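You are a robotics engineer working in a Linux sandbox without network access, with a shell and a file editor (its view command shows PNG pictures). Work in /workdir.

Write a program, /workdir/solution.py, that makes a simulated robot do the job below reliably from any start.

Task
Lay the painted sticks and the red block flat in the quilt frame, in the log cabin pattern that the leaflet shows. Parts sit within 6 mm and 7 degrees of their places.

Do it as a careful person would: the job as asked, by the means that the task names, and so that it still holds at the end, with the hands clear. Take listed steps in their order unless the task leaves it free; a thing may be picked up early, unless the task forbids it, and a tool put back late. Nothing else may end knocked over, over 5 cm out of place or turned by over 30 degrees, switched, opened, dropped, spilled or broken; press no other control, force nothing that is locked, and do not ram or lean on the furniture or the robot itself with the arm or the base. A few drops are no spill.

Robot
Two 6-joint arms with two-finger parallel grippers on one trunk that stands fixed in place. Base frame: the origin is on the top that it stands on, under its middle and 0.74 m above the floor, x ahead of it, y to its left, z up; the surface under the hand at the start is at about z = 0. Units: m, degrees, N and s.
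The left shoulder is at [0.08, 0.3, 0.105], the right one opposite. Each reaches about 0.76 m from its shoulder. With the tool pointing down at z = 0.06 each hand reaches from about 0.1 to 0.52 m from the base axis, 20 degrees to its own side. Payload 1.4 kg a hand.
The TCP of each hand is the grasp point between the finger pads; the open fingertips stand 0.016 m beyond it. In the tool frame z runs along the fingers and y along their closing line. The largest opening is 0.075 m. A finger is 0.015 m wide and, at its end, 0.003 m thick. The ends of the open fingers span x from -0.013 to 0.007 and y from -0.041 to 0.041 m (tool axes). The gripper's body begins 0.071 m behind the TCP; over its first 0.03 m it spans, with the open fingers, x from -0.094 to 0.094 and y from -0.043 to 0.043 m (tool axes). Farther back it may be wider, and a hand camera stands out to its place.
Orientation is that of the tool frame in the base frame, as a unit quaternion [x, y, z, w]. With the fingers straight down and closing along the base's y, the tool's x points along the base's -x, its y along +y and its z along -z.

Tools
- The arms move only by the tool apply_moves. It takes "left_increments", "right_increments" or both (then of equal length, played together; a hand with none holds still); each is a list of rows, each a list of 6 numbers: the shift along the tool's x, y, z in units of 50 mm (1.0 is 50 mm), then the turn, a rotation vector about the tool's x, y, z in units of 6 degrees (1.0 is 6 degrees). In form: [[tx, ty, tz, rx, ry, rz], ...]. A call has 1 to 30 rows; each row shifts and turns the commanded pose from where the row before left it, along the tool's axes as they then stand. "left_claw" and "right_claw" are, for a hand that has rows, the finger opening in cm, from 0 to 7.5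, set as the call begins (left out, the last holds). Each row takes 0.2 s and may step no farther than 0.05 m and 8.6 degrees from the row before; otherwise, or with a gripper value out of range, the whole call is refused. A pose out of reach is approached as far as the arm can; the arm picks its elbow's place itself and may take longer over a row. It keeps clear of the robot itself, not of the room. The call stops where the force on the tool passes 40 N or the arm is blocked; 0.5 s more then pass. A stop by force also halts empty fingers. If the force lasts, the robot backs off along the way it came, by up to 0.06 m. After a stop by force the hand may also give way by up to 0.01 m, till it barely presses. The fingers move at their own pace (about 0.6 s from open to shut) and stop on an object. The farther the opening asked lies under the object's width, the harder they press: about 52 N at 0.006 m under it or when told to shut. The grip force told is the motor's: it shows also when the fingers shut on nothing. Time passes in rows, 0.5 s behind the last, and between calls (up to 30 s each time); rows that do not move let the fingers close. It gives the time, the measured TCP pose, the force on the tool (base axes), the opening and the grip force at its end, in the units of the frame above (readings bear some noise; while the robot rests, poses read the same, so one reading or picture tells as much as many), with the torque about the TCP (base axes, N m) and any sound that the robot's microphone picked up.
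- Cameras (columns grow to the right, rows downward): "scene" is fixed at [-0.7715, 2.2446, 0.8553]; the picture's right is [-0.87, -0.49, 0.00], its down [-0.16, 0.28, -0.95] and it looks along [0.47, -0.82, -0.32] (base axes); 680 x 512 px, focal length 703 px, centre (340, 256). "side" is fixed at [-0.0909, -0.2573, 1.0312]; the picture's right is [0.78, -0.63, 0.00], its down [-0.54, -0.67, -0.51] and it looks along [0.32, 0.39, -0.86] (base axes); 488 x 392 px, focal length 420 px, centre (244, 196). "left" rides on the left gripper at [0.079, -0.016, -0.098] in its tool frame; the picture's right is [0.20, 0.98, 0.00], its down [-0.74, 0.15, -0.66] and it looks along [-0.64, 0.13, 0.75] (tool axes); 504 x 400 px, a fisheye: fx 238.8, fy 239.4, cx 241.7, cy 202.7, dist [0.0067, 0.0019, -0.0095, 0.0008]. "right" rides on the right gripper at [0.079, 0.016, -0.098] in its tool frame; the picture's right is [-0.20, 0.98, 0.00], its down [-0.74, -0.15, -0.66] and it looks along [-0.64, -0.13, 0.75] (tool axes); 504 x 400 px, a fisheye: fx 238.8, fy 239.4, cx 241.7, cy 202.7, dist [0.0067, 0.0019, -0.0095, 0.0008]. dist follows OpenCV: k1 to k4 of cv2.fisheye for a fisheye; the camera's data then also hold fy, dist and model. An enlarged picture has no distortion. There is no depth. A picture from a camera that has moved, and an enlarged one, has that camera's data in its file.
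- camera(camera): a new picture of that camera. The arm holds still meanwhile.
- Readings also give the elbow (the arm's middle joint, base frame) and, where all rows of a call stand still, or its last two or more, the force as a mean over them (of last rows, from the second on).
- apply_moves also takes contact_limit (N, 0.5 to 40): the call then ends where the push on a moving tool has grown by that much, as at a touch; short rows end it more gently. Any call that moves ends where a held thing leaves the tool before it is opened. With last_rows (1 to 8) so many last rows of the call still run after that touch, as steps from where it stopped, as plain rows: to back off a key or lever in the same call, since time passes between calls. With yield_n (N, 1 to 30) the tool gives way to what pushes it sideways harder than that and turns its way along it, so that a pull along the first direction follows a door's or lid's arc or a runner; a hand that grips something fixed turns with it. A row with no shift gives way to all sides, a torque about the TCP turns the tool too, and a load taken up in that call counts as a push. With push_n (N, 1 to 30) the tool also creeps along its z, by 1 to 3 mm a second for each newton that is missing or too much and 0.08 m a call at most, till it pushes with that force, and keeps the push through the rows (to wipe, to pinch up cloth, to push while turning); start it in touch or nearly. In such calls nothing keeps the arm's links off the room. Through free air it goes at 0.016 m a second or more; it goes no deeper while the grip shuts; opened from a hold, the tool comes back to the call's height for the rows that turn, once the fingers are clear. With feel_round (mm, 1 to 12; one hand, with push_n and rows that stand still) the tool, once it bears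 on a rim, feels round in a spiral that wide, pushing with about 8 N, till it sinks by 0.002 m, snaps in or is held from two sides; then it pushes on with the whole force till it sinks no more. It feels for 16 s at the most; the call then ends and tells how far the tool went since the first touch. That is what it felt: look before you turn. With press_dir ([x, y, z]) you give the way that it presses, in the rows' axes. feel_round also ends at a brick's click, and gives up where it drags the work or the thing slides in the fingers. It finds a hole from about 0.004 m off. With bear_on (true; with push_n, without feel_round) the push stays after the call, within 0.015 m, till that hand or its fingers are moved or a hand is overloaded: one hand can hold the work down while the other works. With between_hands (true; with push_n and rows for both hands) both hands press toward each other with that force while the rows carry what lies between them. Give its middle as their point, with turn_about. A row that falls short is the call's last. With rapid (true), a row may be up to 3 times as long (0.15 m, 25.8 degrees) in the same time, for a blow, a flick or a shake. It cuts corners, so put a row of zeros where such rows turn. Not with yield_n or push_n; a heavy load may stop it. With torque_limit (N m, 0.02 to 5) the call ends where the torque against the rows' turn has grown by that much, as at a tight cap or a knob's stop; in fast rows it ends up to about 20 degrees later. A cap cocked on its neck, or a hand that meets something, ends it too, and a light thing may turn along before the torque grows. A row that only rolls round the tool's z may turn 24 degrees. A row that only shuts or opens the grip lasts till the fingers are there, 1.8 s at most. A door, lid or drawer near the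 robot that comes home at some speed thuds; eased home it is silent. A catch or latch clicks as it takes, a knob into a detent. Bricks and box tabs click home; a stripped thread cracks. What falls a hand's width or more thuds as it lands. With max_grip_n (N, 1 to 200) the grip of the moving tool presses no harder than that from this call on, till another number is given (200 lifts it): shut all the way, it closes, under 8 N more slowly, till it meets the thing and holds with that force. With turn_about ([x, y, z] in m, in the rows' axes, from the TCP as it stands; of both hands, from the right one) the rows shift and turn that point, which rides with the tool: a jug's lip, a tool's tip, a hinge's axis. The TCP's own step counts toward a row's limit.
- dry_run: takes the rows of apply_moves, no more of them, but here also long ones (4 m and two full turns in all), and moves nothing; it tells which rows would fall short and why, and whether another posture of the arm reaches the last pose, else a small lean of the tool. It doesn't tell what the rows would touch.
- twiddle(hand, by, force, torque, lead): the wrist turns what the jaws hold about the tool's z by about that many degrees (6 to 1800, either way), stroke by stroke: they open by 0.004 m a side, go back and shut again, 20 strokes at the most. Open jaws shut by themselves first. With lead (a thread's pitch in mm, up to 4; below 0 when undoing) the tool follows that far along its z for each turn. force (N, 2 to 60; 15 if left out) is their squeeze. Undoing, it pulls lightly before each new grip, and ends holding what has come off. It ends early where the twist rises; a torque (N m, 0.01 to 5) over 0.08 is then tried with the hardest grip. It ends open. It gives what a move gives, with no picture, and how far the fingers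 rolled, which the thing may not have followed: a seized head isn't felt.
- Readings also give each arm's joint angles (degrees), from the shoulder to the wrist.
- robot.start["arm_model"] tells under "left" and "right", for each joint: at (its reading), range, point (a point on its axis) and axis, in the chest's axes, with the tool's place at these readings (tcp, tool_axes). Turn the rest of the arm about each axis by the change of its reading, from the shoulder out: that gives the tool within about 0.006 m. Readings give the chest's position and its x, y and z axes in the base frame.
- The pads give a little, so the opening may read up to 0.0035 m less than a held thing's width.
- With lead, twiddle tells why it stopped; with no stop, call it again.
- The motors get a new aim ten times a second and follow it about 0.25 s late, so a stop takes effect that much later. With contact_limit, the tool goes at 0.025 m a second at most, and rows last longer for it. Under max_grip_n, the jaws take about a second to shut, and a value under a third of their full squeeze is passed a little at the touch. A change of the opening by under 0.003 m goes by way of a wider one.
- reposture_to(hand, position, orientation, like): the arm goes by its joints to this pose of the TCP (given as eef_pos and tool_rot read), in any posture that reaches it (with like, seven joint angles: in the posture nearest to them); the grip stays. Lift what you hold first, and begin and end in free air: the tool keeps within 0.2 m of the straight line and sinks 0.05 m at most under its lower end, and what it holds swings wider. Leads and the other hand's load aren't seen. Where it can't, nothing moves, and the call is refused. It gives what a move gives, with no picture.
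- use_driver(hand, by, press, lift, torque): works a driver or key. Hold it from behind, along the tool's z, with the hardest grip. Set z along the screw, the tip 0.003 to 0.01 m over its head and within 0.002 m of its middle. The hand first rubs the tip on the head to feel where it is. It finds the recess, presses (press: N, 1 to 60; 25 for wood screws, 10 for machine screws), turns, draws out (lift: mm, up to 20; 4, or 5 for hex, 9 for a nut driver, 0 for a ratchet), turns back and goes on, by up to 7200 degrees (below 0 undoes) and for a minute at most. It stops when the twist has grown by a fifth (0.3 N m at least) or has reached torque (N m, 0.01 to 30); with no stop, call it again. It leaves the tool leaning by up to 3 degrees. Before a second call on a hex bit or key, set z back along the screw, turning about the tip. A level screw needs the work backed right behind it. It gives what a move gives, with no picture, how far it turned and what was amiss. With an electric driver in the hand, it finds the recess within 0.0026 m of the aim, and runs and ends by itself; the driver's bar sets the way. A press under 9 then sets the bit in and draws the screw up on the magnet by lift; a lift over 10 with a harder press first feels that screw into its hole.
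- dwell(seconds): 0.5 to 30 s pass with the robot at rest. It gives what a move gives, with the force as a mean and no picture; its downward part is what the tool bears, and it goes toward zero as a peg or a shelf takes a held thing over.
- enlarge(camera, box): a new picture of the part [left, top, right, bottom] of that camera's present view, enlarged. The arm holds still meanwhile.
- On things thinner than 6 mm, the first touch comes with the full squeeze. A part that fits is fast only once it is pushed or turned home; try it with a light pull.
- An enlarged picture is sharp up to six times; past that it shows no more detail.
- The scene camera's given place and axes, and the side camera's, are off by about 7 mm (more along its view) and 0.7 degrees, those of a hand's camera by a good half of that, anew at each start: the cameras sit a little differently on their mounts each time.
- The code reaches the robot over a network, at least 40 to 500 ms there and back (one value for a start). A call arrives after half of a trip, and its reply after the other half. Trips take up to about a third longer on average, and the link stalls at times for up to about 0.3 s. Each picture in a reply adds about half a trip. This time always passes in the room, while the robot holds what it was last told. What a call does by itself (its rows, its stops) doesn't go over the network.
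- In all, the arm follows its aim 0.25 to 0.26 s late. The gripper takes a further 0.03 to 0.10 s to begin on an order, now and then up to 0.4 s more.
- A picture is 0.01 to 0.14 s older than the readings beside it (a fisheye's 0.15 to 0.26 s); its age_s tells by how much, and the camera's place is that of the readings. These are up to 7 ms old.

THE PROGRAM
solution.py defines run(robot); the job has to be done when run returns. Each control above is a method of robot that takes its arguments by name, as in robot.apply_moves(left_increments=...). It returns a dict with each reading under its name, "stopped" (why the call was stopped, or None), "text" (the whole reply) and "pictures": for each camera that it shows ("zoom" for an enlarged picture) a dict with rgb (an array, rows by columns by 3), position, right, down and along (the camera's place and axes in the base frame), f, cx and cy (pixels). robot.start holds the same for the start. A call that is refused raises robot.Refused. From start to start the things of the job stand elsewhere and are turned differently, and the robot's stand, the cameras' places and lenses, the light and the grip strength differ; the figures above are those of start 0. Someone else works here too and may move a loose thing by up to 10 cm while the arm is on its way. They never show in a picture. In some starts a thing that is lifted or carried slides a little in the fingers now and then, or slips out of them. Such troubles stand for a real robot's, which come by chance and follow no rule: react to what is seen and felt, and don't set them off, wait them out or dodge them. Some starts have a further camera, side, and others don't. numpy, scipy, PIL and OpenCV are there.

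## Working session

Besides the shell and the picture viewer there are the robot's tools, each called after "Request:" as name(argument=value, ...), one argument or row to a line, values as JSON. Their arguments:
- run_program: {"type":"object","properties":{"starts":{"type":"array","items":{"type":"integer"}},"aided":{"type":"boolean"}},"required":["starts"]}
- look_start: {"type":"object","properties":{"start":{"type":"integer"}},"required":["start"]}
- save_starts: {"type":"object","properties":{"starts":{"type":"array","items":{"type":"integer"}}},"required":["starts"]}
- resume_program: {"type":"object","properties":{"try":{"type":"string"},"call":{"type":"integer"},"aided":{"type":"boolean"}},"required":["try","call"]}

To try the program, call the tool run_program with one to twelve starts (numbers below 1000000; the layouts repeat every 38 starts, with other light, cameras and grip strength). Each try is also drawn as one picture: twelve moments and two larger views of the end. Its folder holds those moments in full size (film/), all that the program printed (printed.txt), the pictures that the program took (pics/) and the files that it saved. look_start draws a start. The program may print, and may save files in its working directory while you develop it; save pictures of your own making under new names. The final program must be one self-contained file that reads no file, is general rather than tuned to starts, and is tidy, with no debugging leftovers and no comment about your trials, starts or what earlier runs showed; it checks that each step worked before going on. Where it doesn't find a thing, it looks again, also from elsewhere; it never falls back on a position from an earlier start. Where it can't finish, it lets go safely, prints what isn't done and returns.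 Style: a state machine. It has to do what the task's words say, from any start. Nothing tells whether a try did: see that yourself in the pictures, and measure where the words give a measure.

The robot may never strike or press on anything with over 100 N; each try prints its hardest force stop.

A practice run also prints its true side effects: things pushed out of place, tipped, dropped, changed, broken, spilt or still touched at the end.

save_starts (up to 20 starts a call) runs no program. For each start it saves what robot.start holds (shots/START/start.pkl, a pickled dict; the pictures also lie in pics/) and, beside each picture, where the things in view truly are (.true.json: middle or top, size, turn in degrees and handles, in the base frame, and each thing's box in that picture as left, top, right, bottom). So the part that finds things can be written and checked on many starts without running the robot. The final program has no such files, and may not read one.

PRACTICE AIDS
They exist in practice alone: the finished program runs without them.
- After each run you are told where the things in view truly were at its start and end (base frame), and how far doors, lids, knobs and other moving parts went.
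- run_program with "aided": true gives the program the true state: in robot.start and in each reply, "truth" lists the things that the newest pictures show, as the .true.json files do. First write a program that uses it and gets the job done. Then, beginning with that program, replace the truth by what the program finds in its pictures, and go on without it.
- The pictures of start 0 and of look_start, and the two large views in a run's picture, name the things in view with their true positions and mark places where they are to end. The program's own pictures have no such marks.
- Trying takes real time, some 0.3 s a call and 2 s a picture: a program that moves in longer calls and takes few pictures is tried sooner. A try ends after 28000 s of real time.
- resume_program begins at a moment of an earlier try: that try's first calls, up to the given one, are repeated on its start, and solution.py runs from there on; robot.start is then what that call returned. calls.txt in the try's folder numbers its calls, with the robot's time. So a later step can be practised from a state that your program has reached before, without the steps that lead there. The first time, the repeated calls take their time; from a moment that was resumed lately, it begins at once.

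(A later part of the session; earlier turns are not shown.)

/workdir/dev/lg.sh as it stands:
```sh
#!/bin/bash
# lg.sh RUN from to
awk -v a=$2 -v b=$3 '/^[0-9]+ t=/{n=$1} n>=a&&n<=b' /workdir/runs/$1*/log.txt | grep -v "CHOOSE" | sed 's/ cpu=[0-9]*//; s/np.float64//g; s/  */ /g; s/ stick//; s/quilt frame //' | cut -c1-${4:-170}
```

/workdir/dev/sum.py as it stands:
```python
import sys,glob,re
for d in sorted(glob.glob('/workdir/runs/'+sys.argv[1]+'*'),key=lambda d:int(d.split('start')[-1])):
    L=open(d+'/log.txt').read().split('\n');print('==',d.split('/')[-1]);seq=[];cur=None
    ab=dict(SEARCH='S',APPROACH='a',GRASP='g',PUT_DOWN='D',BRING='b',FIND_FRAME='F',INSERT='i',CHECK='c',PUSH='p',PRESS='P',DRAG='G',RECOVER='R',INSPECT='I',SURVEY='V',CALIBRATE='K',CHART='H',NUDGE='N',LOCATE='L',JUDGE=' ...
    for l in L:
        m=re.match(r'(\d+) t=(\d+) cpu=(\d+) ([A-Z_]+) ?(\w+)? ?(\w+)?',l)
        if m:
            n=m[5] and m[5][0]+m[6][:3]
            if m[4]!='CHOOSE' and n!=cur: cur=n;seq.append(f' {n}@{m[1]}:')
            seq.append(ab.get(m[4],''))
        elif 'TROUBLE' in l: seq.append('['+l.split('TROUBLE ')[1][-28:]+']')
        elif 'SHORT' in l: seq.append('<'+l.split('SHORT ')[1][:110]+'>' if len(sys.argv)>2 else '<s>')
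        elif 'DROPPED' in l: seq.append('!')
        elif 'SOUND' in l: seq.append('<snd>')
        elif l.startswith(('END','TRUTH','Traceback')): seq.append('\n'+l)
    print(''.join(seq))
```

Request:
run_program(
  starts=[185,223,83,84,85,86,87,89,91,92,93,95],
)

```text
start 185: the program ran to its end; ended at 1955 s after 1113 calls; force stops 0; side effects: none; picture: runs/038_start185/film.png
truly, at the start (base frame, m): quilt frame middle [0.359, 0.29, 0.01], turned -92.0 degrees; red block middle [0.259, 0.636, 0.014], turned -55.0 degrees; short yellow stick middle [0.126, 0.633, 0.009], turned 11.0 degrees; long yellow stick middle [0.608, 0.664, 0.009], turned -151.0 degrees; short teal stick middle [0.521, 0.017, 0.009], turned -88.0 degrees; long teal stick middle [0.45, -0.164, 0.009], turned 145.0 degrees; short pink stick middle [0.152, 0.4, 0.009], turned -110.0 degrees; long pink stick middle [0.444, 0.788, 0.009], turned -10.0 degrees; short purple stick middle [0.343, -0.157, 0.009], turned -14.0 degrees; long purple stick middle [0.344, 0.105, 0.014], turned -21.0 degrees; short beige stick middle [0.261, 0.507, 0.014], turned -96.0 degrees; long beige stick middle [0.116, 0.524, 0.009], turned -102.0 degrees; short blue stick middle [0.269, 0.042, 0.014], turned 0.0 degrees; long blue stick middle [0.31, -0.074, 0.014], turned -13.0 degrees; short white stick middle [0.405, 0.522, 0.014], turned 4.0 degrees; long white stick middle [0.401, 0.585, 0.014], turned 0.0 degrees
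truly, at the end (base frame, m): quilt frame middle [0.359, 0.29, 0.01], turned -92.0 degrees; red block middle [0.357, 0.288, 0.02], turned 88.0 degrees; short yellow stick middle [0.357, 0.261, 0.02], turned -2.0 degrees; long yellow stick middle [0.388, 0.278, 0.02], turned 88.0 degrees; short teal stick middle [0.369, 0.318, 0.02], turned -2.0 degrees; long teal stick middle [0.331, 0.292, 0.02], turned -92.0 degrees; short pink stick middle [0.357, 0.243, 0.02], turned 178.0 degrees; long pink stick middle [0.405, 0.278, 0.02], turned -92.0 degrees; short purple stick middle [0.369, 0.336, 0.02], turned 178.0 degrees; long purple stick middle [0.313, 0.293, 0.02], turned 88.0 degrees; short beige stick middle [0.356, 0.226, 0.02], turned 178.0 degrees; long beige stick middle [0.423, 0.278, 0.02], turned 88.0 degrees; short blue stick middle [0.372, 0.353, 0.02], turned -2.0 degrees; long blue stick middle [0.295, 0.292, 0.02], turned 88.0 degrees; short white stick middle [0.356, 0.208, 0.02], turned -2.0 degrees; long white stick middle [0.44, 0.277, 0.02], turned -92.0 degrees
short purple stick: the fingers shut to 0 mm, which is not its width
All parts lie in the frame.

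start 223: the program ran to its end; ended at 1755 s after 1063 calls; force stops 0; side effects: none; picture: runs/038_start223/film.png
truly, at the start (base frame, m): quilt frame middle [0.359, 0.29, 0.01], turned -92.0 degrees; red block middle [0.259, 0.636, 0.014], turned -55.0 degrees; short yellow stick middle [0.126, 0.633, 0.009], turned 11.0 degrees; long yellow stick middle [0.608, 0.664, 0.009], turned -151.0 degrees; short teal stick middle [0.521, 0.017, 0.009], turned -88.0 degrees; long teal stick middle [0.45, -0.164, 0.009], turned 145.0 degrees; short pink stick middle [0.152, 0.4, 0.009], turned -110.0 degrees; long pink stick middle [0.444, 0.788, 0.009], turned -10.0 degrees; short purple stick middle [0.343, -0.157, 0.009], turned -14.0 degrees; long purple stick middle [0.344, 0.105, 0.014], turned -21.0 degrees; short beige stick middle [0.261, 0.507, 0.014], turned -96.0 degrees; long beige stick middle [0.116, 0.524, 0.009], turned -102.0 degrees; short blue stick middle [0.269, 0.042, 0.014], turned 0.0 degrees; long blue stick middle [0.31, -0.074, 0.014], turned -13.0 degrees; short white stick middle [0.405, 0.522, 0.014], turned 4.0 degrees; long white stick middle [0.401, 0.585, 0.014], turned 0.0 degrees
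truly, at the end (base frame, m): quilt frame middle [0.359, 0.289, 0.01], turned -92.0 degrees; red block middle [0.357, 0.287, 0.02], turned -92.0 degrees; short yellow stick middle [0.356, 0.261, 0.02], turned -2.0 degrees; long yellow stick middle [0.388, 0.277, 0.02], turned 88.0 degrees; short teal stick middle [0.37, 0.318, 0.02], turned 178.0 degrees; long teal stick middle [0.331, 0.292, 0.02], turned -92.0 degrees; short pink stick middle [0.356, 0.243, 0.02], turned 178.0 degrees; long pink stick middle [0.405, 0.277, 0.02], turned -92.0 degrees; short purple stick middle [0.372, 0.335, 0.02], turned -2.0 degrees; long purple stick middle [0.313, 0.29, 0.02], turned -92.0 degrees; short beige stick middle [0.356, 0.225, 0.02], turned 178.0 degrees; long beige stick middle [0.423, 0.277, 0.02], turned 88.0 degrees; short blue stick middle [0.372, 0.353, 0.02], turned -2.0 degrees; long blue stick middle [0.296, 0.293, 0.02], turned -92.0 degrees; short white stick middle [0.356, 0.208, 0.02], turned -2.0 degrees; long white stick middle [0.441, 0.276, 0.02], turned -92.0 degrees
short teal stick: the right arm was stopped: stopped in row 10 (right hand): the held thing left the tool; the commanded pose is now the measured one
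All parts lie in the frame.

start 83: the program ran to its end; ended at 1716 s after 1070 calls; force stops 0; side effects: none; picture: runs/038_start83/film.png
truly, at the start (base frame, m): quilt frame middle [0.33, -0.121, 0.01], turned -95.0 degrees; red block middle [0.606, 0.2, 0.009], turned -41.0 degrees; short yellow stick middle [0.114, 0.026, 0.009], turned 31.0 degrees; long yellow stick middle [0.603, 0.297, 0.009], turned 118.0 degrees; short teal stick middle [0.176, -0.355, 0.009], turned -88.0 degrees; long teal stick middle [0.446, -0.32, 0.014], turned 0.0 degrees; short pink stick middle [0.392, 0.388, 0.009], turned -6.0 degrees; long pink stick middle [0.308, 0.029, 0.009], turned -6.0 degrees; short purple stick middle [0.263, -0.47, 0.014], turned 0.0 degrees; long purple stick middle [0.333, -0.327, 0.014], turned 0.0 degrees; short beige stick middle [0.258, 0.176, 0.014], turned 71.0 degrees; long beige stick middle [0.419, 0.135, 0.014], turned 0.0 degrees; short blue stick middle [0.281, -0.37, 0.014], turned 0.0 degrees; long blue stick middle [0.41, -0.47, 0.014], turned 0.0 degrees; short white stick middle [0.29, 0.285, 0.014], turned 0.0 degrees; long white stick middle [0.495, -0.057, 0.009], turned -101.0 degrees
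truly, at the end (base frame, m): quilt frame middle [0.33, -0.121, 0.01], turned -95.0 degrees; red block middle [0.328, -0.123, 0.02], turned -95.0 degrees; short yellow stick middle [0.328, -0.149, 0.02], turned -5.0 degrees; long yellow stick middle [0.358, -0.13, 0.02], turned 85.0 degrees; short teal stick middle [0.34, -0.092, 0.02], turned -5.0 degrees; long teal stick middle [0.302, -0.117, 0.02], turned 85.0 degrees; short pink stick middle [0.325, -0.167, 0.02], turned -5.0 degrees; long pink stick middle [0.376, -0.135, 0.02], turned 85.0 degrees; short purple stick middle [0.343, -0.075, 0.02], turned -5.0 degrees; long purple stick middle [0.284, -0.116, 0.02], turned 85.0 degrees; short beige stick middle [0.324, -0.184, 0.02], turned -5.0 degrees; long beige stick middle [0.393, -0.133, 0.02], turned -95.0 degrees; short blue stick middle [0.343, -0.057, 0.02], turned -5.0 degrees; long blue stick middle [0.266, -0.115, 0.02], turned 85.0 degrees; short white stick middle [0.324, -0.202, 0.02], turned -5.0 degrees; long white stick middle [0.411, -0.136, 0.02], turned -95.0 degrees
All parts lie in the frame.

start 84: the program ran to its end; ended at 1489 s after 981 calls; force stops 0; side effects: none; picture: runs/038_start84/film.png
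truly, at the start (base frame, m): quilt frame middle [0.282, 0.226, 0.01], turned -90.0 degrees; red block middle [0.214, 0.702, 0.009], turned -136.0 degrees; short yellow stick middle [0.634, 0.551, 0.009], turned -39.0 degrees; long yellow stick middle [0.496, 0.357, 0.009], turned 119.0 degrees; short teal stick middle [0.233, -0.16, 0.014], turned -13.0 degrees; long teal stick middle [0.413, 0.04, 0.014], turned 91.0 degrees; short pink stick middle [0.236, 0.452, 0.014], turned -160.0 degrees; long pink stick middle [0.364, 0.475, 0.014], turned -17.0 degrees; short purple stick middle [0.263, -0.12, 0.014], turned 0.0 degrees; long purple stick middle [0.45, 0.247, 0.009], turned 48.0 degrees; short beige stick middle [0.511, 0.726, 0.009], turned -166.0 degrees; long beige stick middle [0.353, 0.362, 0.009], turned -1.0 degrees; short blue stick middle [0.281, -0.02, 0.014], turned 0.0 degrees; long blue stick middle [0.464, -0.241, 0.009], turned 30.0 degrees; short white stick middle [0.29, 0.635, 0.014], turned 0.0 degrees; long white stick middle [0.385, 0.549, 0.014], turned 179.0 degrees
truly, at the end (base frame, m): quilt frame middle [0.282, 0.226, 0.01], turned -90.0 degrees; red block middle [0.28, 0.224, 0.02], turned 0.0 degrees; short yellow stick middle [0.28, 0.197, 0.02], turned 0.0 degrees; long yellow stick middle [0.311, 0.216, 0.02], turned 90.0 degrees; short teal stick middle [0.293, 0.255, 0.02], turned 0.0 degrees; long teal stick middle [0.253, 0.226, 0.02], turned 90.0 degrees; short pink stick middle [0.281, 0.18, 0.02], turned -180.0 degrees; long pink stick middle [0.328, 0.216, 0.02], turned -90.0 degrees; short purple stick middle [0.292, 0.272, 0.02], turned 0.0 degrees; long purple stick middle [0.236, 0.224, 0.02], turned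 -90.0 degrees; short beige stick middle [0.281, 0.162, 0.02], turned -180.0 degrees; long beige stick middle [0.346, 0.217, 0.02], turned -90.0 degrees; short blue stick middle [0.291, 0.29, 0.02], turned 0.0 degrees; long blue stick middle [0.218, 0.225, 0.02], turned 90.0 degrees; short white stick middle [0.283, 0.144, 0.02], turned 0.0 degrees; long white stick middle [0.364, 0.217, 0.02], turned 90.0 degrees
All parts lie in the frame.

start 85: the program ran to its end; ended at 1715 s after 989 calls; force stops 0; side effects: none; picture: runs/038_start85/film.png
truly, at the start (base frame, m): quilt frame middle [0.313, 0.086, 0.01], turned -88.0 degrees; red block middle [0.397, 0.475, 0.014], turned 88.0 degrees; short yellow stick middle [0.197, 0.226, 0.009], turned -16.0 degrees; long yellow stick middle [0.45, 0.461, 0.014], turned 75.0 degrees; short teal stick middle [0.23, -0.122, 0.014], turned -95.0 degrees; long teal stick middle [0.479, 0.01, 0.009], turned -16.0 degrees; short pink stick middle [0.232, 0.303, 0.014], turned 90.0 degrees; long pink stick middle [0.263, 0.624, 0.009], turned 56.0 degrees; short purple stick middle [0.071, -0.056, 0.009], turned 85.0 degrees; long purple stick middle [0.399, -0.122, 0.014], turned 24.0 degrees; short beige stick middle [0.272, 0.435, 0.014], turned 0.0 degrees; long beige stick middle [0.388, 0.302, 0.014], turned 152.0 degrees; short blue stick middle [0.295, -0.192, 0.014], turned -171.0 degrees; long blue stick middle [0.411, -0.293, 0.014], turned 0.0 degrees; short white stick middle [0.29, 0.485, 0.014], turned 0.0 degrees; long white stick middle [0.377, 0.378, 0.014], turned -177.0 degrees
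truly, at the end (base frame, m): quilt frame middle [0.313, 0.086, 0.01], turned -88.0 degrees; red block middle [0.312, 0.087, 0.02], turned 91.0 degrees; short yellow stick middle [0.312, 0.058, 0.02], turned 2.0 degrees; long yellow stick middle [0.342, 0.077, 0.02], turned -88.0 degrees; short teal stick middle [0.322, 0.115, 0.02], turned 1.0 degrees; long teal stick middle [0.285, 0.086, 0.02], turned -88.0 degrees; short pink stick middle [0.313, 0.04, 0.02], turned 2.0 degrees; long pink stick middle [0.36, 0.079, 0.02], turned -88.0 degrees; short purple stick middle [0.32, 0.133, 0.02], turned -178.0 degrees; long purple stick middle [0.267, 0.083, 0.02], turned 92.0 degrees; short beige stick middle [0.314, 0.022, 0.02], turned 2.0 degrees; long beige stick middle [0.378, 0.079, 0.02], turned 92.0 degrees; short blue stick middle [0.319, 0.151, 0.02], turned -178.0 degrees; long blue stick middle [0.25, 0.083, 0.02], turned 92.0 degrees; short white stick middle [0.316, 0.005, 0.02], turned 2.0 degrees; long white stick middle [0.395, 0.081, 0.02], turned 92.0 degrees
All parts lie in the frame.

start 86: the program ran to its end; ended at 1652 s after 1127 calls; force stops 0; side effects: none; picture: runs/038_start86/film.png
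truly, at the start (base frame, m): quilt frame middle [0.328, 0.299, 0.01], turned -90.0 degrees; red block middle [0.135, 0.485, 0.009], turned -19.0 degrees; short yellow stick middle [0.555, 0.695, 0.009], turned -36.0 degrees; long yellow stick middle [0.245, 0.6, 0.014], turned -171.0 degrees; short teal stick middle [0.335, -0.206, 0.009], turned -33.0 degrees; long teal stick middle [0.446, 0.08, 0.014], turned 0.0 degrees; short pink stick middle [0.141, 0.396, 0.009], turned 134.0 degrees; long pink stick middle [0.421, 0.663, 0.014], turned -110.0 degrees; short purple stick middle [0.105, -0.042, 0.009], turned 91.0 degrees; long purple stick middle [0.409, -0.106, 0.014], turned -176.0 degrees; short beige stick middle [0.07, 0.575, 0.009], turned 47.0 degrees; long beige stick middle [0.483, 0.315, 0.009], turned -82.0 degrees; short blue stick middle [0.429, 0.164, 0.009], turned 1.0 degrees; long blue stick middle [0.41, -0.07, 0.014], turned 0.0 degrees; short white stick middle [0.4, 0.543, 0.014], turned 174.0 degrees; long white stick middle [0.481, 0.778, 0.009], turned 23.0 degrees
truly, at the end (base frame, m): quilt frame middle [0.329, 0.299, 0.01], turned -90.0 degrees; red block middle [0.327, 0.297, 0.02], turned 90.0 degrees; short yellow stick middle [0.33, 0.27, 0.02], turned 0.0 degrees; long yellow stick middle [0.357, 0.288, 0.02], turned 90.0 degrees; short teal stick middle [0.336, 0.327, 0.02], turned 180.0 degrees; long teal stick middle [0.3, 0.3, 0.02], turned 90.0 degrees; short pink stick middle [0.327, 0.252, 0.02], turned 180.0 degrees; long pink stick middle [0.375, 0.288, 0.02], turned 90.0 degrees; short purple stick middle [0.339, 0.345, 0.02], turned 180.0 degrees; long purple stick middle [0.282, 0.3, 0.02], turned -90.0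 degrees; short beige stick middle [0.329, 0.235, 0.02], turned 0.0 degrees; long beige stick middle [0.393, 0.291, 0.02], turned -90.0 degrees; short blue stick middle [0.339, 0.363, 0.02], turned 0.0 degrees; long blue stick middle [0.265, 0.298, 0.02], turned -90.0 degrees; short white stick middle [0.327, 0.217, 0.02], turned 180.0 degrees; long white stick middle [0.41, 0.289, 0.02], turned -90.0 degrees
long beige stick: the fingers shut to 0 mm, which is not its width
short yellow stick: the fingers came down on something
All parts lie in the frame.

start 87: the program ran to its end; ended at 1740 s after 1099 calls; force stops 0; side effects: none; picture: runs/038_start87/film.png
truly, at the start (base frame, m): quilt frame middle [0.311, 0.288, 0.01], turned -88.0 degrees; red block middle [0.48, 0.294, 0.009], turned -173.0 degrees; short yellow stick middle [0.149, 0.392, 0.009], turned 133.0 degrees; long yellow stick middle [0.39, 0.524, 0.014], turned 88.0 degrees; short teal stick middle [0.142, 0.112, 0.009], turned -154.0 degrees; long teal stick middle [0.483, 0.199, 0.009], turned -176.0 degrees; short pink stick middle [0.321, 0.614, 0.014], turned 121.0 degrees; long pink stick middle [0.425, 0.513, 0.014], turned 85.0 degrees; short purple stick middle [0.252, -0.099, 0.014], turned 148.0 degrees; long purple stick middle [0.445, 0.086, 0.014], turned 86.0 degrees; short beige stick middle [0.073, 0.493, 0.009], turned 92.0 degrees; long beige stick middle [0.611, 0.62, 0.009], turned 79.0 degrees; short blue stick middle [0.291, 0.03, 0.014], turned 2.0 degrees; long blue stick middle [0.419, -0.1, 0.014], turned 172.0 degrees; short white stick middle [0.591, 0.767, 0.009], turned 20.0 degrees; long white stick middle [0.282, 0.799, 0.009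], turned 15.0 degrees
truly, at the end (base frame, m): quilt frame middle [0.311, 0.288, 0.01], turned -88.0 degrees; red block middle [0.311, 0.289, 0.02], turned 179.0 degrees; short yellow stick middle [0.313, 0.26, 0.02], turned -178.0 degrees; long yellow stick middle [0.339, 0.282, 0.02], turned -89.0 degrees; short teal stick middle [0.32, 0.317, 0.02], turned 2.0 degrees; long teal stick middle [0.282, 0.286, 0.02], turned 92.0 degrees; short pink stick middle [0.311, 0.242, 0.02], turned 2.0 degrees; long pink stick middle [0.357, 0.282, 0.02], turned 92.0 degrees; short purple stick middle [0.319, 0.335, 0.02], turned -178.0 degrees; long purple stick middle [0.264, 0.288, 0.02], turned -88.0 degrees; short beige stick middle [0.313, 0.224, 0.02], turned 2.0 degrees; long beige stick middle [0.375, 0.281, 0.02], turned -88.0 degrees; short blue stick middle [0.317, 0.352, 0.02], turned 2.0 degrees; long blue stick middle [0.247, 0.286, 0.02], turned 92.0 degrees; short white stick middle [0.314, 0.207, 0.02], turned 2.0 degrees; long white stick middle [0.393, 0.282, 0.02], turned -88.0 degrees
short white stick: the left arm has no free way
short white stick: the left arm has no free way
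short white stick: the left arm has no free way
short white stick: the left arm has no free way
short white stick: the left arm has no free way
short blue stick: the fingers shut to 0 mm, which is not its width
All parts lie in the frame.

start 89: the program ran to its end; ended at 1919 s after 1082 calls; force stops 0; side effects: none; picture: runs/038_start89/film.png
truly, at the start (base frame, m): quilt frame middle [0.217, 0.103, 0.01], turned 93.0 degrees; red block middle [0.493, 0.137, 0.009], turned 54.0 degrees; short yellow stick middle [0.433, 0.037, 0.009], turned 40.0 degrees; long yellow stick middle [0.399, 0.577, 0.009], turned -92.0 degrees; short teal stick middle [0.265, -0.288, 0.014], turned 85.0 degrees; long teal stick middle [0.305, -0.066, 0.014], turned -174.0 degrees; short pink stick middle [0.309, 0.288, 0.014], turned 142.0 degrees; long pink stick middle [0.428, 0.444, 0.014], turned 143.0 degrees; short purple stick middle [0.186, -0.16, 0.009], turned 90.0 degrees; long purple stick middle [0.435, -0.165, 0.014], turned -1.0 degrees; short beige stick middle [0.415, 0.283, 0.014], turned -156.0 degrees; long beige stick middle [0.291, 0.566, 0.009], turned -1.0 degrees; short blue stick middle [0.288, -0.163, 0.014], turned -1.0 degrees; long blue stick middle [0.416, -0.264, 0.014], turned -1.0 degrees; short white stick middle [0.29, 0.485, 0.014], turned 0.0 degrees; long white stick middle [0.401, 0.385, 0.014], turned 0.0 degrees
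truly, at the end (base frame, m): quilt frame middle [0.218, 0.103, 0.01], turned 93.0 degrees; red block middle [0.217, 0.104, 0.02], turned -176.0 degrees; short yellow stick middle [0.217, 0.074, 0.02], turned 3.0 degrees; long yellow stick middle [0.247, 0.094, 0.02], turned 93.0 degrees; short teal stick middle [0.223, 0.132, 0.02], turned 3.0 degrees; long teal stick middle [0.189, 0.103, 0.02], turned 93.0 degrees; short pink stick middle [0.222, 0.056, 0.02], turned -177.0 degrees; long pink stick middle [0.264, 0.096, 0.02], turned 93.0 degrees; short purple stick middle [0.225, 0.15, 0.02], turned -177.0 degrees; long purple stick middle [0.171, 0.101, 0.02], turned 93.0 degrees; short beige stick middle [0.222, 0.039, 0.02], turned -177.0 degrees; long beige stick middle [0.282, 0.098, 0.02], turned -87.0 degrees; short blue stick middle [0.221, 0.167, 0.02], turned 3.0 degrees; long blue stick middle [0.154, 0.099, 0.02], turned 93.0 degrees; short white stick middle [0.221, 0.021, 0.02], turned 3.0 degrees; long white stick middle [0.3, 0.099, 0.02], turned -87.0 degrees
long yellow stick: the fingers shut to 0 mm, which is not its width
red block: its first end did not dip in
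All parts lie in the frame.

start 91: the program ran to its end; ended at 1972 s after 1043 calls; force stops 0; side effects: none; picture: runs/038_start91/film.png
truly, at the start (base frame, m): quilt frame middle [0.312, 0.218, 0.01], turned -93.0 degrees; red block middle [0.635, 0.667, 0.009], turned -33.0 degrees; short yellow stick middle [0.164, 0.308, 0.009], turned 126.0 degrees; long yellow stick middle [0.422, 0.434, 0.014], turned -169.0 degrees; short teal stick middle [0.301, -0.203, 0.014], turned -2.0 degrees; long teal stick middle [0.429, -0.061, 0.014], turned 45.0 degrees; short pink stick middle [0.435, 0.721, 0.009], turned 12.0 degrees; long pink stick middle [0.26, 0.426, 0.014], turned 120.0 degrees; short purple stick middle [0.263, -0.17, 0.014], turned 0.0 degrees; long purple stick middle [0.482, 0.092, 0.009], turned -47.0 degrees; short beige stick middle [0.272, 0.535, 0.014], turned 0.0 degrees; long beige stick middle [0.487, 0.258, 0.009], turned -61.0 degrees; short blue stick middle [0.094, -0.095, 0.009], turned 95.0 degrees; long blue stick middle [0.41, -0.17, 0.014], turned 0.0 degrees; short white stick middle [0.29, 0.585, 0.014], turned 0.0 degrees; long white stick middle [0.228, 0.654, 0.009], turned -154.0 degrees
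truly, at the end (base frame, m): quilt frame middle [0.312, 0.217, 0.01], turned -93.0 degrees; red block middle [0.309, 0.216, 0.02], turned 177.0 degrees; short yellow stick middle [0.309, 0.189, 0.02], turned 177.0 degrees; long yellow stick middle [0.34, 0.206, 0.02], turned 87.0 degrees; short teal stick middle [0.324, 0.246, 0.02], turned -3.0 degrees; long teal stick middle [0.283, 0.217, 0.02], turned 87.0 degrees; short pink stick middle [0.308, 0.171, 0.02], turned -3.0 degrees; long pink stick middle [0.358, 0.205, 0.02], turned 87.0 degrees; short purple stick middle [0.322, 0.263, 0.02], turned 177.0 degrees; long purple stick middle [0.265, 0.218, 0.02], turned -93.0 degrees; short beige stick middle [0.309, 0.153, 0.02], turned -3.0 degrees; long beige stick middle [0.375, 0.205, 0.02], turned -93.0 degrees; short blue stick middle [0.325, 0.281, 0.02], turned 177.0 degrees; long blue stick middle [0.248, 0.22, 0.02], turned 87.0 degrees; short white stick middle [0.308, 0.136, 0.02], turned -3.0 degrees; long white stick middle [0.393, 0.205, 0.02], turned 87.0 degrees
All parts lie in the frame.

start 92: the program ran to its end; ended at 1769 s after 1048 calls; force stops 0; side effects: none; picture: runs/038_start92/film.png
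truly, at the start (base frame, m): quilt frame middle [0.292, 0.163, 0.01], turned 176.0 degrees; red block middle [0.476, 0.601, 0.009], turned 65.0 degrees; short yellow stick middle [0.142, 0.465, 0.009], turned 157.0 degrees; long yellow stick middle [0.523, 0.509, 0.009], turned 88.0 degrees; short teal stick middle [0.238, -0.256, 0.014], turned -25.0 degrees; long teal stick middle [0.446, -0.07, 0.014], turned 0.0 degrees; short pink stick middle [0.473, 0.207, 0.009], turned -104.0 degrees; long pink stick middle [0.261, 0.325, 0.014], turned 1.0 degrees; short purple stick middle [0.409, -0.342, 0.009], turned -22.0 degrees; long purple stick middle [0.428, -0.12, 0.014], turned 0.0 degrees; short beige stick middle [0.271, 0.525, 0.014], turned 145.0 degrees; long beige stick middle [0.419, 0.385, 0.014], turned 0.0 degrees; short blue stick middle [0.283, 0.02, 0.009], turned 179.0 degrees; long blue stick middle [0.41, -0.22, 0.014], turned 0.0 degrees; short white stick middle [0.385, 0.689, 0.009], turned 173.0 degrees; long white stick middle [0.386, 0.488, 0.014], turned 86.0 degrees
truly, at the end (base frame, m): quilt frame middle [0.292, 0.163, 0.01], turned 176.0 degrees; red block middle [0.29, 0.161, 0.02], turned -4.0 degrees; short yellow stick middle [0.288, 0.134, 0.02], turned 176.0 degrees; long yellow stick middle [0.32, 0.154, 0.02], turned -94.0 degrees; short teal stick middle [0.302, 0.191, 0.02], turned 176.0 degrees; long teal stick middle [0.263, 0.163, 0.02], turned 86.0 degrees; short pink stick middle [0.287, 0.117, 0.02], turned -4.0 degrees; long pink stick middle [0.337, 0.15, 0.02], turned -94.0 degrees; short purple stick middle [0.303, 0.209, 0.02], turned -4.0 degrees; long purple stick middle [0.246, 0.166, 0.02], turned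 86.0 degrees; short beige stick middle [0.286, 0.099, 0.02], turned 176.0 degrees; long beige stick middle [0.355, 0.151, 0.02], turned -94.0 degrees; short blue stick middle [0.306, 0.226, 0.02], turned 176.0 degrees; long blue stick middle [0.228, 0.167, 0.02], turned 86.0 degrees; short white stick middle [0.285, 0.082, 0.02], turned 176.0 degrees; long white stick middle [0.373, 0.149, 0.02], turned -94.0 degrees
long yellow stick: no hand can get at it
All parts lie in the frame.

start 93: the program ran to its end; ended at 1505 s after 991 calls; force stops 0; side effects: none; picture: runs/038_start93/film.png
truly, at the start (base frame, m): quilt frame middle [0.238, 0.2, 0.01], turned 7.0 degrees; red block middle [0.246, 0.689, 0.009], turned 118.0 degrees; short yellow stick middle [0.471, 0.4, 0.014], turned -18.0 degrees; long yellow stick middle [0.25, 0.52, 0.014], turned -82.0 degrees; short teal stick middle [0.343, -0.283, 0.009], turned 8.0 degrees; long teal stick middle [0.418, 0.02, 0.014], turned 2.0 degrees; short pink stick middle [0.536, 0.644, 0.009], turned 8.0 degrees; long pink stick middle [0.411, 0.719, 0.009], turned 3.0 degrees; short purple stick middle [0.24, -0.184, 0.014], turned -74.0 degrees; long purple stick middle [0.428, -0.07, 0.014], turned 0.0 degrees; short beige stick middle [0.284, 0.411, 0.014], turned -121.0 degrees; long beige stick middle [0.47, 0.207, 0.009], turned 52.0 degrees; short blue stick middle [0.117, -0.116, 0.009], turned 134.0 degrees; long blue stick middle [0.367, -0.203, 0.014], turned -166.0 degrees; short white stick middle [0.14, 0.501, 0.009], turned 69.0 degrees; long white stick middle [0.401, 0.485, 0.014], turned 0.0 degrees
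truly, at the end (base frame, m): quilt frame middle [0.237, 0.2, 0.01], turned 7.0 degrees; red block middle [0.236, 0.198, 0.02], turned -83.0 degrees; short yellow stick middle [0.24, 0.171, 0.02], turned 6.0 degrees; long yellow stick middle [0.266, 0.192, 0.02], turned 96.0 degrees; short teal stick middle [0.244, 0.229, 0.02], turned 7.0 degrees; long teal stick middle [0.209, 0.198, 0.02], turned -83.0 degrees; short pink stick middle [0.242, 0.153, 0.02], turned 7.0 degrees; long pink stick middle [0.285, 0.195, 0.02], turned -83.0 degrees; short purple stick middle [0.242, 0.247, 0.02], turned 7.0 degrees; long purple stick middle [0.192, 0.193, 0.02], turned 97.0 degrees; short beige stick middle [0.244, 0.136, 0.02], turned -173.0 degrees; long beige stick middle [0.302, 0.197, 0.02], turned -83.0 degrees; short blue stick middle [0.24, 0.264, 0.02], turned -173.0 degrees; long blue stick middle [0.174, 0.191, 0.02], turned -83.0 degrees; short white stick middle [0.247, 0.118, 0.02], turned 7.0 degrees; long white stick middle [0.32, 0.2, 0.02], turned -83.0 degrees
All parts lie in the frame.

start 95: the program ran to its end; ended at 1479 s after 956 calls; force stops 0; side effects: none; picture: runs/038_start95/film.png
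truly, at the start (base frame, m): quilt frame middle [0.314, 0.267, 0.01], turned -176.0 degrees; red block middle [0.477, 0.311, 0.009], turned -107.0 degrees; short yellow stick middle [0.308, 0.458, 0.014], turned -157.0 degrees; long yellow stick middle [0.407, 0.613, 0.014], turned -162.0 degrees; short teal stick middle [0.219, 0.109, 0.009], turned -1.0 degrees; long teal stick middle [0.481, 0.156, 0.009], turned 5.0 degrees; short pink stick middle [0.589, 0.628, 0.009], turned 45.0 degrees; long pink stick middle [0.149, 0.441, 0.009], turned 109.0 degrees; short purple stick middle [0.274, -0.17, 0.014], turned -2.0 degrees; long purple stick middle [0.428, -0.037, 0.014], turned -2.0 degrees; short beige stick middle [0.308, 0.717, 0.009], turned -3.0 degrees; long beige stick middle [0.419, 0.485, 0.014], turned 0.0 degrees; short blue stick middle [0.281, -0.032, 0.014], turned -2.0 degrees; long blue stick middle [0.407, -0.136, 0.014], turned -2.0 degrees; short white stick middle [0.282, 0.566, 0.014], turned 104.0 degrees; long white stick middle [0.401, 0.535, 0.014], turned 0.0 degrees
truly, at the end (base frame, m): quilt frame middle [0.314, 0.267, 0.01], turned -176.0 degrees; red block middle [0.313, 0.266, 0.02], turned 96.0 degrees; short yellow stick middle [0.315, 0.238, 0.02], turned -176.0 degrees; long yellow stick middle [0.343, 0.258, 0.02], turned 94.0 degrees; short teal stick middle [0.322, 0.296, 0.02], turned 4.0 degrees; long teal stick middle [0.285, 0.266, 0.02], turned 94.0 degrees; short pink stick middle [0.316, 0.221, 0.02], turned 4.0 degrees; long pink stick middle [0.361, 0.26, 0.02], turned -86.0 degrees; short purple stick middle [0.319, 0.314, 0.02], turned -176.0 degrees; long purple stick middle [0.268, 0.264, 0.02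], turned -86.0 degrees; short beige stick middle [0.32, 0.203, 0.02], turned 4.0 degrees; long beige stick middle [0.378, 0.263, 0.02], turned -86.0 degrees; short blue stick middle [0.318, 0.331, 0.02], turned 4.0 degrees; long blue stick middle [0.25, 0.263, 0.02], turned -86.0 degrees; short white stick middle [0.319, 0.186, 0.02], turned 4.0 degrees; long white stick middle [0.396, 0.264, 0.02], turned -86.0 degrees
All parts lie in the frame.
```

```bash
cd /workdir; ls runs/038_start87 | head -20; python dev/sum.py 038 | sed -E 's/ [a-z]{4}@[0-9]+:(agD)?agbicpc\b//g' | cut -c1-400; ls dev | tr '\n' ' '
```

```text
calls.txt
film
film.png
log.txt
moves.pkl
pics
printed.txt
solution.py
st
== 038_start83
VKH stea@780:GGagbicpc lyel@896:aagbicpc rblo@1009:agbicPcI
END 1070 1715.8 laid 17 troubles 0
== 038_start84
VKH rblo@924:agbicPcI
END 981 1488.6 laid 17 troubles 0
== 038_start85
VKH lpur@531:agbicPcpc rblo@931:agbicPcI
END 989 1715.3 laid 17 troubles 0
== 038_start86
VKH lbei@409:ag[0 mm, which is not its width]RaSagbicpc spin@687:a<s>gbicpc syel@948:Gag[ngers came down on something]RagDagbicpc rblo@1066:agbicPcI
END 1127 1651.7 laid 17 troubles 2
== 038_start87
VKH swhi@271:SagDagD[the left arm has no free way]RbD[the left arm has no free way]RbD[the left arm has no free way]RD[the left arm has no free way]RbD[the left arm has no free way]RbDagbicpc sblu@440:ag[0 mm, which is not its width]Raagbicpc lbei@510:SagDagbicpc rblo@1034:agbicPcI
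END 1099 1740.2 laid 17 troubles 6
== 038_start89
VKH spur@585:Gagbicpc lyel@887:ag[0 mm, which is not its width]Raagbicpc rblo@1009:agbi[its first end did not dip in]RbicPcI
END 1082 1919.2 laid 17 troubles 2
== 038_start91
VKH swhi@269:Sagbicpc syel@902:ag<s>bicpc rblo@953:aagDagbicPcI
END 1043 1971.7 laid 17 troubles 0
== 038_start92
VKH lbei@427:agbicpcpc lyel@835:GG[no hand can get at it]RGagDagbicpc rblo@992:agbicPcI
END 1048 1769.3 laid 17 troubles 1
== 038_start93
VKH<s><s> sblu@374:agbic<s>pc rblo@936:agbicPcI
END 991 1505.3 laid 17 troubles 0
== 038_start95
VKH spin@646:aagbicpc rblo@898:agbicPcI
END 956 1479.4 laid 17 troubles 0
== 038_start185
VKH lbei@409:aagbicpc spur@565:ag[0 mm, which is not its width]RaSagDagbicpc stea@846:GagDagbicpc lyel@934:aagDagbicpc rblo@1061:agbicPcI
END 1113 1954.6 laid 17 troubles 1
== 038_start223
VKH stea@775:GagD[pose is now the measured one]RLagbicpc lyel@882:aagDagbicpc rblo@1007:agbicPcI
END 1063 1754.8 laid 17 troubles 1
__pycache__ build.sh cal.pkl cal_true.pkl cal_true2.pkl cam.py cams.pkl devkit.py dist.py e1.py e10.py e11.py e12.py e2.py e3.py e4.py e5.py e6.py e7.py e8.py e9.py fit0.py guard.pkl kin.py lag.pkl lay.pkl lg.sh lib.py mont.py mv.py obs.pkl ofs.py probe_control.py quilt.py show.py sol_dev.py sol_far.py sol_resume.py sub.py sum.py summ.py t1.py t10.py t11.py t12.py t13.py t14.py t15.py t16.py t17.py t18.py t19.py t2.py t20.py t21.py t22.py t23.py t24.py t25.py t26.py t27.py t28.py t29.py t3.py t30.py t31.py t32.py t33.py t34.py t35.py t36.py t37.py t38.py t39.py t4.py t40.py t41.py t42.py t43.py t44.py t45.py t46.py t47.py t48.py t5.py t50.py t51.py t52.py t53.py t54.py t55.py t56.py t57.py t58.py t59.py t6.py t60.py t61.py t62.py t63.py t64.py t65.py t66.py t67.py t68.py t69.py t7.py t70.py t71.py t72.py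 t73.py t74.py t75.py t76.py t77.py t78.py t79.py t8.py t80.py t81.py t82.py t9.py 
```

View /workdir/runs/038_start185/film.png

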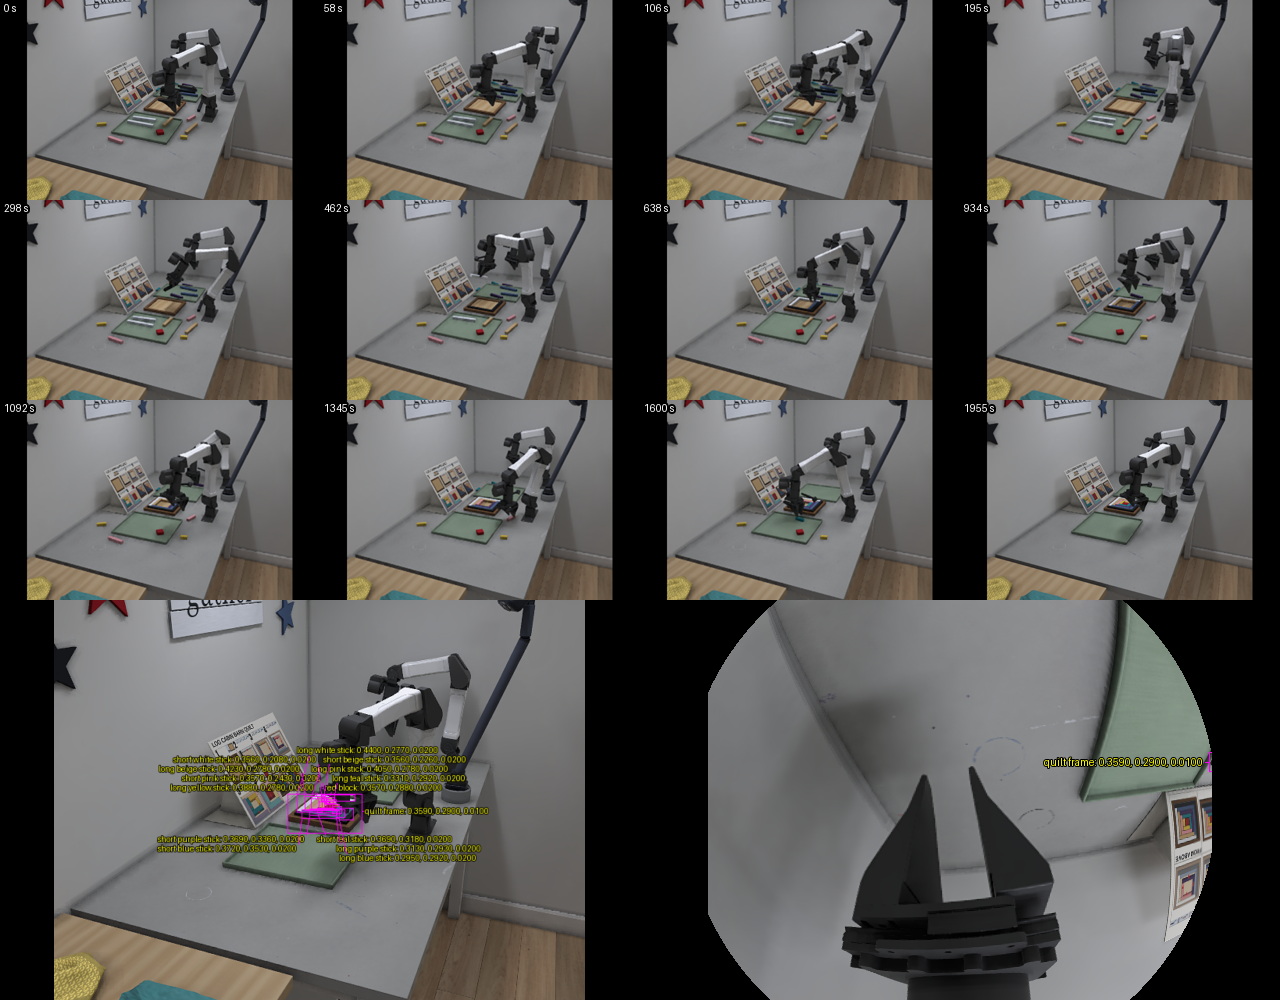

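```bash
cd /workdir; dev/lg.sh 038_start87 271 420 190 | head -150
```

```text
271 t=475 JUDGE long white 
 offset [-0.1 1.2 0.4 -0. 0.1 -0.2]
271 t=475 SEARCH short white 
 look 274 left tcp [370.5 542.8 143.4]
274 t=479 PLAN short white 
 fingers 275 34.6 -> 35.0
 fingers 277 24.6 -> 24.8
278 t=485 APPROACH short white at [587.6 760. 9. ] yaw 19 left RELAY grasp [-73.1 0. 11.4] z [0.71, 0.0, -0.71] open 35
 fingers 279 75.0 -> 75.2
 look 282 left tcp [522.6 738.6 106.2]
282 t=490 GRASP short white 
 fingers 283 34.6 -> 35.0
 DEV 285 [ 0.1 1.9 -2.1 1.5 0.1 0.4] q [47.2 59.1 28.7 45.7 17.4 19.6]
 anchor 286 resync
 go 287 settle miss [ 1.3 -1.4 -0.4] F [-7.4, -7.5, -2.1]
 go 288 settle miss [ 2.3 -1.3 1.6] F [3.5, 3.9, 2.3]
 go 289 settle miss [ 2.6 -2.3 1.3] F [-5.7, -5.6, -0.9]
 go 290 settle miss [ 0.4 -2. -3.1] F [5.6, 5.8, 0.1]
 go 291 settle miss [ 1.9 -1.5 -2.8] F [6.1, 6.7, -0.5]
 go 292 settle miss [ 0.5 -2.2 -5.3] F [-0.6, -1.7, -1.2]
 fingers 293 0.0 -> 16.1
 look 295 left tcp [520.1 734.9 53.6]
 fit hold short white d [0.5 0.1 0.7 0.1 0.1 0.2] 2.9/3.2 0.81 str 0.9
 fit hold short white d [-0. 0.1 0.7 0. 0.1 -0. ] 2.8/3.1 0.81 str 0.4
295 t=510 PUT_DOWN short white 
 look 298 left tcp [518.4 734.3 41.1]
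 fit hold short white d [ 0.1 -0.2 0. 0.1 -0.2 0.3] 2.8/3.0 0.88 str 0.3
 fit hold short white d [ 0.1 -0.2 0. 0.2 -0.2 0.3] 2.8/3.0 0.88 str 0.2
 go 299 put_down miss [ 3. -0.5 0.1] F [6.2, 6.9, 2.2]
 fingers 300 24.6 -> 24.9
 go 301 let_go miss [-0.6 0.7 -2.1] F [-6.6, -6.1, -1.0]
301 t=520 PLAN short white 
 fingers 302 34.6 -> 34.5
 fingers 304 24.6 -> 24.8
305 t=526 APPROACH short white at [589.6 759.5 9.5] yaw 19 left RELAY grasp [-73.1 0. 11.4] z [0.71, 0.0, -0.71] open 35
 fingers 306 75.0 -> 74.8
 look 309 left tcp [522.4 741.4 105.6]
309 t=530 GRASP short white 
 fingers 310 34.6 -> 35.1
 go 313 settle miss [-1.7 3.5 -0.4] F [-3.6, -4.2, 0.0]
 go 314 settle miss [-1.5 3.4 0.3] F [-2.5, -3.2, -1.3]
 go 315 settle miss [-2.3 1.8 -1.7] F [3.8, 4.7, 0.7]
 go 316 settle miss [-2.6 1.9 -0.8] F [5.6, 5.9, -0.9]
 go 317 settle miss [-1.6 2.7 -1.3] F [3.4, 2.9, 0.7]
 go 318 settle miss [-2. 3.1 -1.5] F [1.6, 2.4, -0.4]
 fingers 319 0.0 -> 16.5
 look 321 left tcp [521.3 743.8 60.9]
 fit hold short white d [-3.1 -0.5 -0.3 0. 0.4 0. ] 2.8/3.3 0.81 str 0.6
 fit hold short white d [13.1 -1.2 0.2 -0.1 1.4 1.5] 2.2/3.2 0.38 str 0.2
321 t=548 PUT_DOWN short white 
 TROUBLE the left arm has no free way
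322 t=548 RECOVER short white 
 anchor 323 recover
 look 324 left tcp [520.7 743.6 62.8]
 fit hold short white d [-1.6 -0.2 0.1 -0. 0.2 0.2] 3.0/3.3 0.81 str 0.3
 fit hold short white d [13.2 -1.1 1. -0.1 1. 1.5] 2.2/3.2 0.38 str 0.5
324 t=551 BRING short white 
324 t=551 PUT_DOWN short white 
 TROUBLE the left arm has no free way
325 t=551 RECOVER short white 
 anchor 326 recover
 look 327 left tcp [520.6 743.3 62.8]
 fit hold short white d [-0.3 -0. 0.1 -0.1 0.1 0. ] 2.9/3.3 0.77 str 0.1
 fit hold short white d [-0.3 0. 0. 0.1 0.1 0. ] 2.6/3.2 0.75 str 0.1
327 t=555 BRING short white 
327 t=555 PUT_DOWN short white 
 TROUBLE the left arm has no free way
328 t=555 RECOVER short white 
 anchor 329 recover
 look 330 left tcp [520.5 743.5 63. ]
 fit hold short white d [ 0. -0.1 0. 0.1 -0.1 0.2] 2.8/3.1 0.81 str 0.1
 fit hold short white d [12.3 -1. 1. 0.1 0.7 1.4] 2.0/3.2 0.25 str 0.5
330 t=559 PUT_DOWN short white 
 TROUBLE the left arm has no free way
331 t=559 RECOVER short white 
 anchor 332 recover
 look 333 left tcp [520.5 743.6 63.1]
 fit hold short white d [ 0.5 -0.1 0.1 0. 0. 0.1] 2.0/3.0 0.33 str 0.1
 fit hold short white d [11.9 -1. 1. -0.1 0.9 1.4] 2.3/3.2 0.38 str 0.5
333 t=563 BRING short white 
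333 t=563 PUT_DOWN short white 
 TROUBLE the left arm has no free way
334 t=563 RECOVER short white 
 anchor 335 recover
 look 336 left tcp [520.5 743.6 63.1]
 fit hold short white d [-0.5 0. 0. 0.1 -0.1 0.1] 3.0/3.2 0.88 str 0.2
 fit hold short white d [10.4 -0.8 0.9 -0. 0.7 1.1] 2.1/3.2 0.25 str 0.4
336 t=567 BRING short white 
336 t=567 PUT_DOWN short white 
 look 340 left tcp [153.2 567.6 43. ]
 fit hold short white d [ 1.3 0.3 -0.1 -0.1 -0.2 -0.2] 3.3/3.3 0.91 str 0.3
 fit hold short white d [ 1.4 0.3 -0. -0.4 -0.3 -0.3] 3.3/3.3 0.91 str 0.4
 go 341 put_down miss [-0.4 -0.2 0.4] F [-0.4, -0.7, 2.8]
 fingers 342 24.6 -> 24.5
 go 343 let_go miss [-0.3 -0.9 0.2] F [0.0, 0.5, -2.3]
343 t=581 PLAN short white 
 fingers 344 34.6 -> 34.5
 fingers 346 24.6 -> 24.3
347 t=584 APPROACH short white at [119.7 629.9 8.8] yaw 120 left direct grasp [-20.7 0. 14.8] z [0.26, 0.0, -0.97] open 35
 fingers 348 75.0 -> 75.0
 look 351 left tcp [129.9 621.9 83.5]
351 t=588 GRASP short white 
 fingers 352 34.6 -> 35.1
 go 355 settle miss [ 0.5 -0.2 -0. ] F [-1.1, -4.1, -0.3]
 go 356 settle miss [ 0.2 -0.3 -0.9] F [-0.2, -1.0, 0.3]
 fingers 357 0.0 -> 16.5
 look 359 left tcp [129. 620.2 56.7]
 fit hold short white d [ 0.8 -0.3 -0.1 0.4 -0.3 -0.3] 2.8/3.7 0.62 str 0.5
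 fit hold short white d [ 1.1 -0.5 0.4 0.3 -1. -0.5] 2.6/3.7 0.63 str 0.3
359 t=599 BRING short white 
 look 363 left tcp [222.9 203.8 107.6]
 fit hold short white d [-0.2 0.3 0.2 -0.1 0. 0.2] 2.8/3.5 0.75 str 0.3
 fit hold short white d [-0.6 0.7 0.4 2.2 0.3 0.4] 2.8/3.5 0.72 str 2.2
 fit frame d [-0.5 0.9 -0.5 0.2 -0. 0.4] 11.8/12.7 0.84 str 0.4
363 t=606 INSERT short white 
 way (array([1, 0]), (0.026000000000000002), 0)
 look 367 left tcp [278.1 228.9 67. ]
 fit hold short white d [-0.1 0.4 -0.1 1.1 -0.1 0.1] 2.7/3.2 0.74 str 1.6
 fit hold short white d [-10.4 0.9 -0.9 3. 1.8 0.6] 2.1/3.4 0.46 str 3.0
 fit frame d [-0.1 -0.8 -0.8 0.2 0.1 -0.1] 12.4/13.1 0.90 str 0.6
 heights [ 8.5 24.4] [17.6 17.6]
 go 368 settle miss [-0.8 -0.8 -0.7] F [-3.6, 0.3, -1.0]
 go 369 settle miss [ 0.5 -1.1 -0.1] F [-0.3, -1.6, 1.3]
 heights [ 8.9 24.1] [17.6 17.6]
 go 370 insert miss [-4.1 -0.7 -1. ] F [-3.8, 0.6, 0.0]
 go 371 insert miss [-2.6 0.2 -1.1] F [4.0, 0.1, 1.4]
 go 372 insert miss [0.1 0.2 2.2] F [2.8, -0.3, 3.1]
 heights [1.1 1.2] [17.6 17.6]
 fingers 373 24.6 -> 24.9
 go 374 let_go miss [-1.1 -0.2 -1.2] F [-0.5, -0.6, -3.2]
374 t=624 CHECK short white 
 fingers 375 75.0 -> 75.0
 look 378 left tcp [263.1 235.8 110.2]
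 fit frame d [ 0.1 0.4 -0.5 -0.2 0.1 -0.2] 13.8/15.7 0.82 str 0.4
 fit part short white d [ 0.8 -1. 0.9 -0.1 -0.4 0.1] vis [1. 1. 1. 1.] sup [1. 1. 1. 1.] str 0.5
378 t=628 JUDGE short white 
 offset [ 0.8 25. 0.9 -0.1 -0.4 0.1]
378 t=628 PUSH short white 
 fingers 379 0.0 -> 0.0
 go 383 settle miss [ 0.1 -1.5 -1.1] F [-0.3, 0.4, 1.8]
 go 384 push miss [-0.4 1.9 -1. ] F [-3.0, 1.5, -0.8]
 go 385 push miss [-1.4 -0.4 -0.8] F [-0.1, -0.9, -2.2]
385 t=640 CHECK short white 
 fingers 386 75.0 -> 75.2
 look 389 left tcp [309.1 211.6 89.9]
 fit frame d [ 0. 0.2 -0.8 -0.2 0. -0.1] 12.6/14.1 0.77 str 0.7
 fit part short white d [ 1.3 -0.4 -1.3 0.1 0.4 0.3] vis [1. 1. 1. 1.] sup [1. 1. 1. 1.] str 0.7
389 t=644 JUDGE short white 
 offset [ 1.3 -0.4 -1.3 0.1 0.4 0.3]
389 t=644 PLAN long blue 
```

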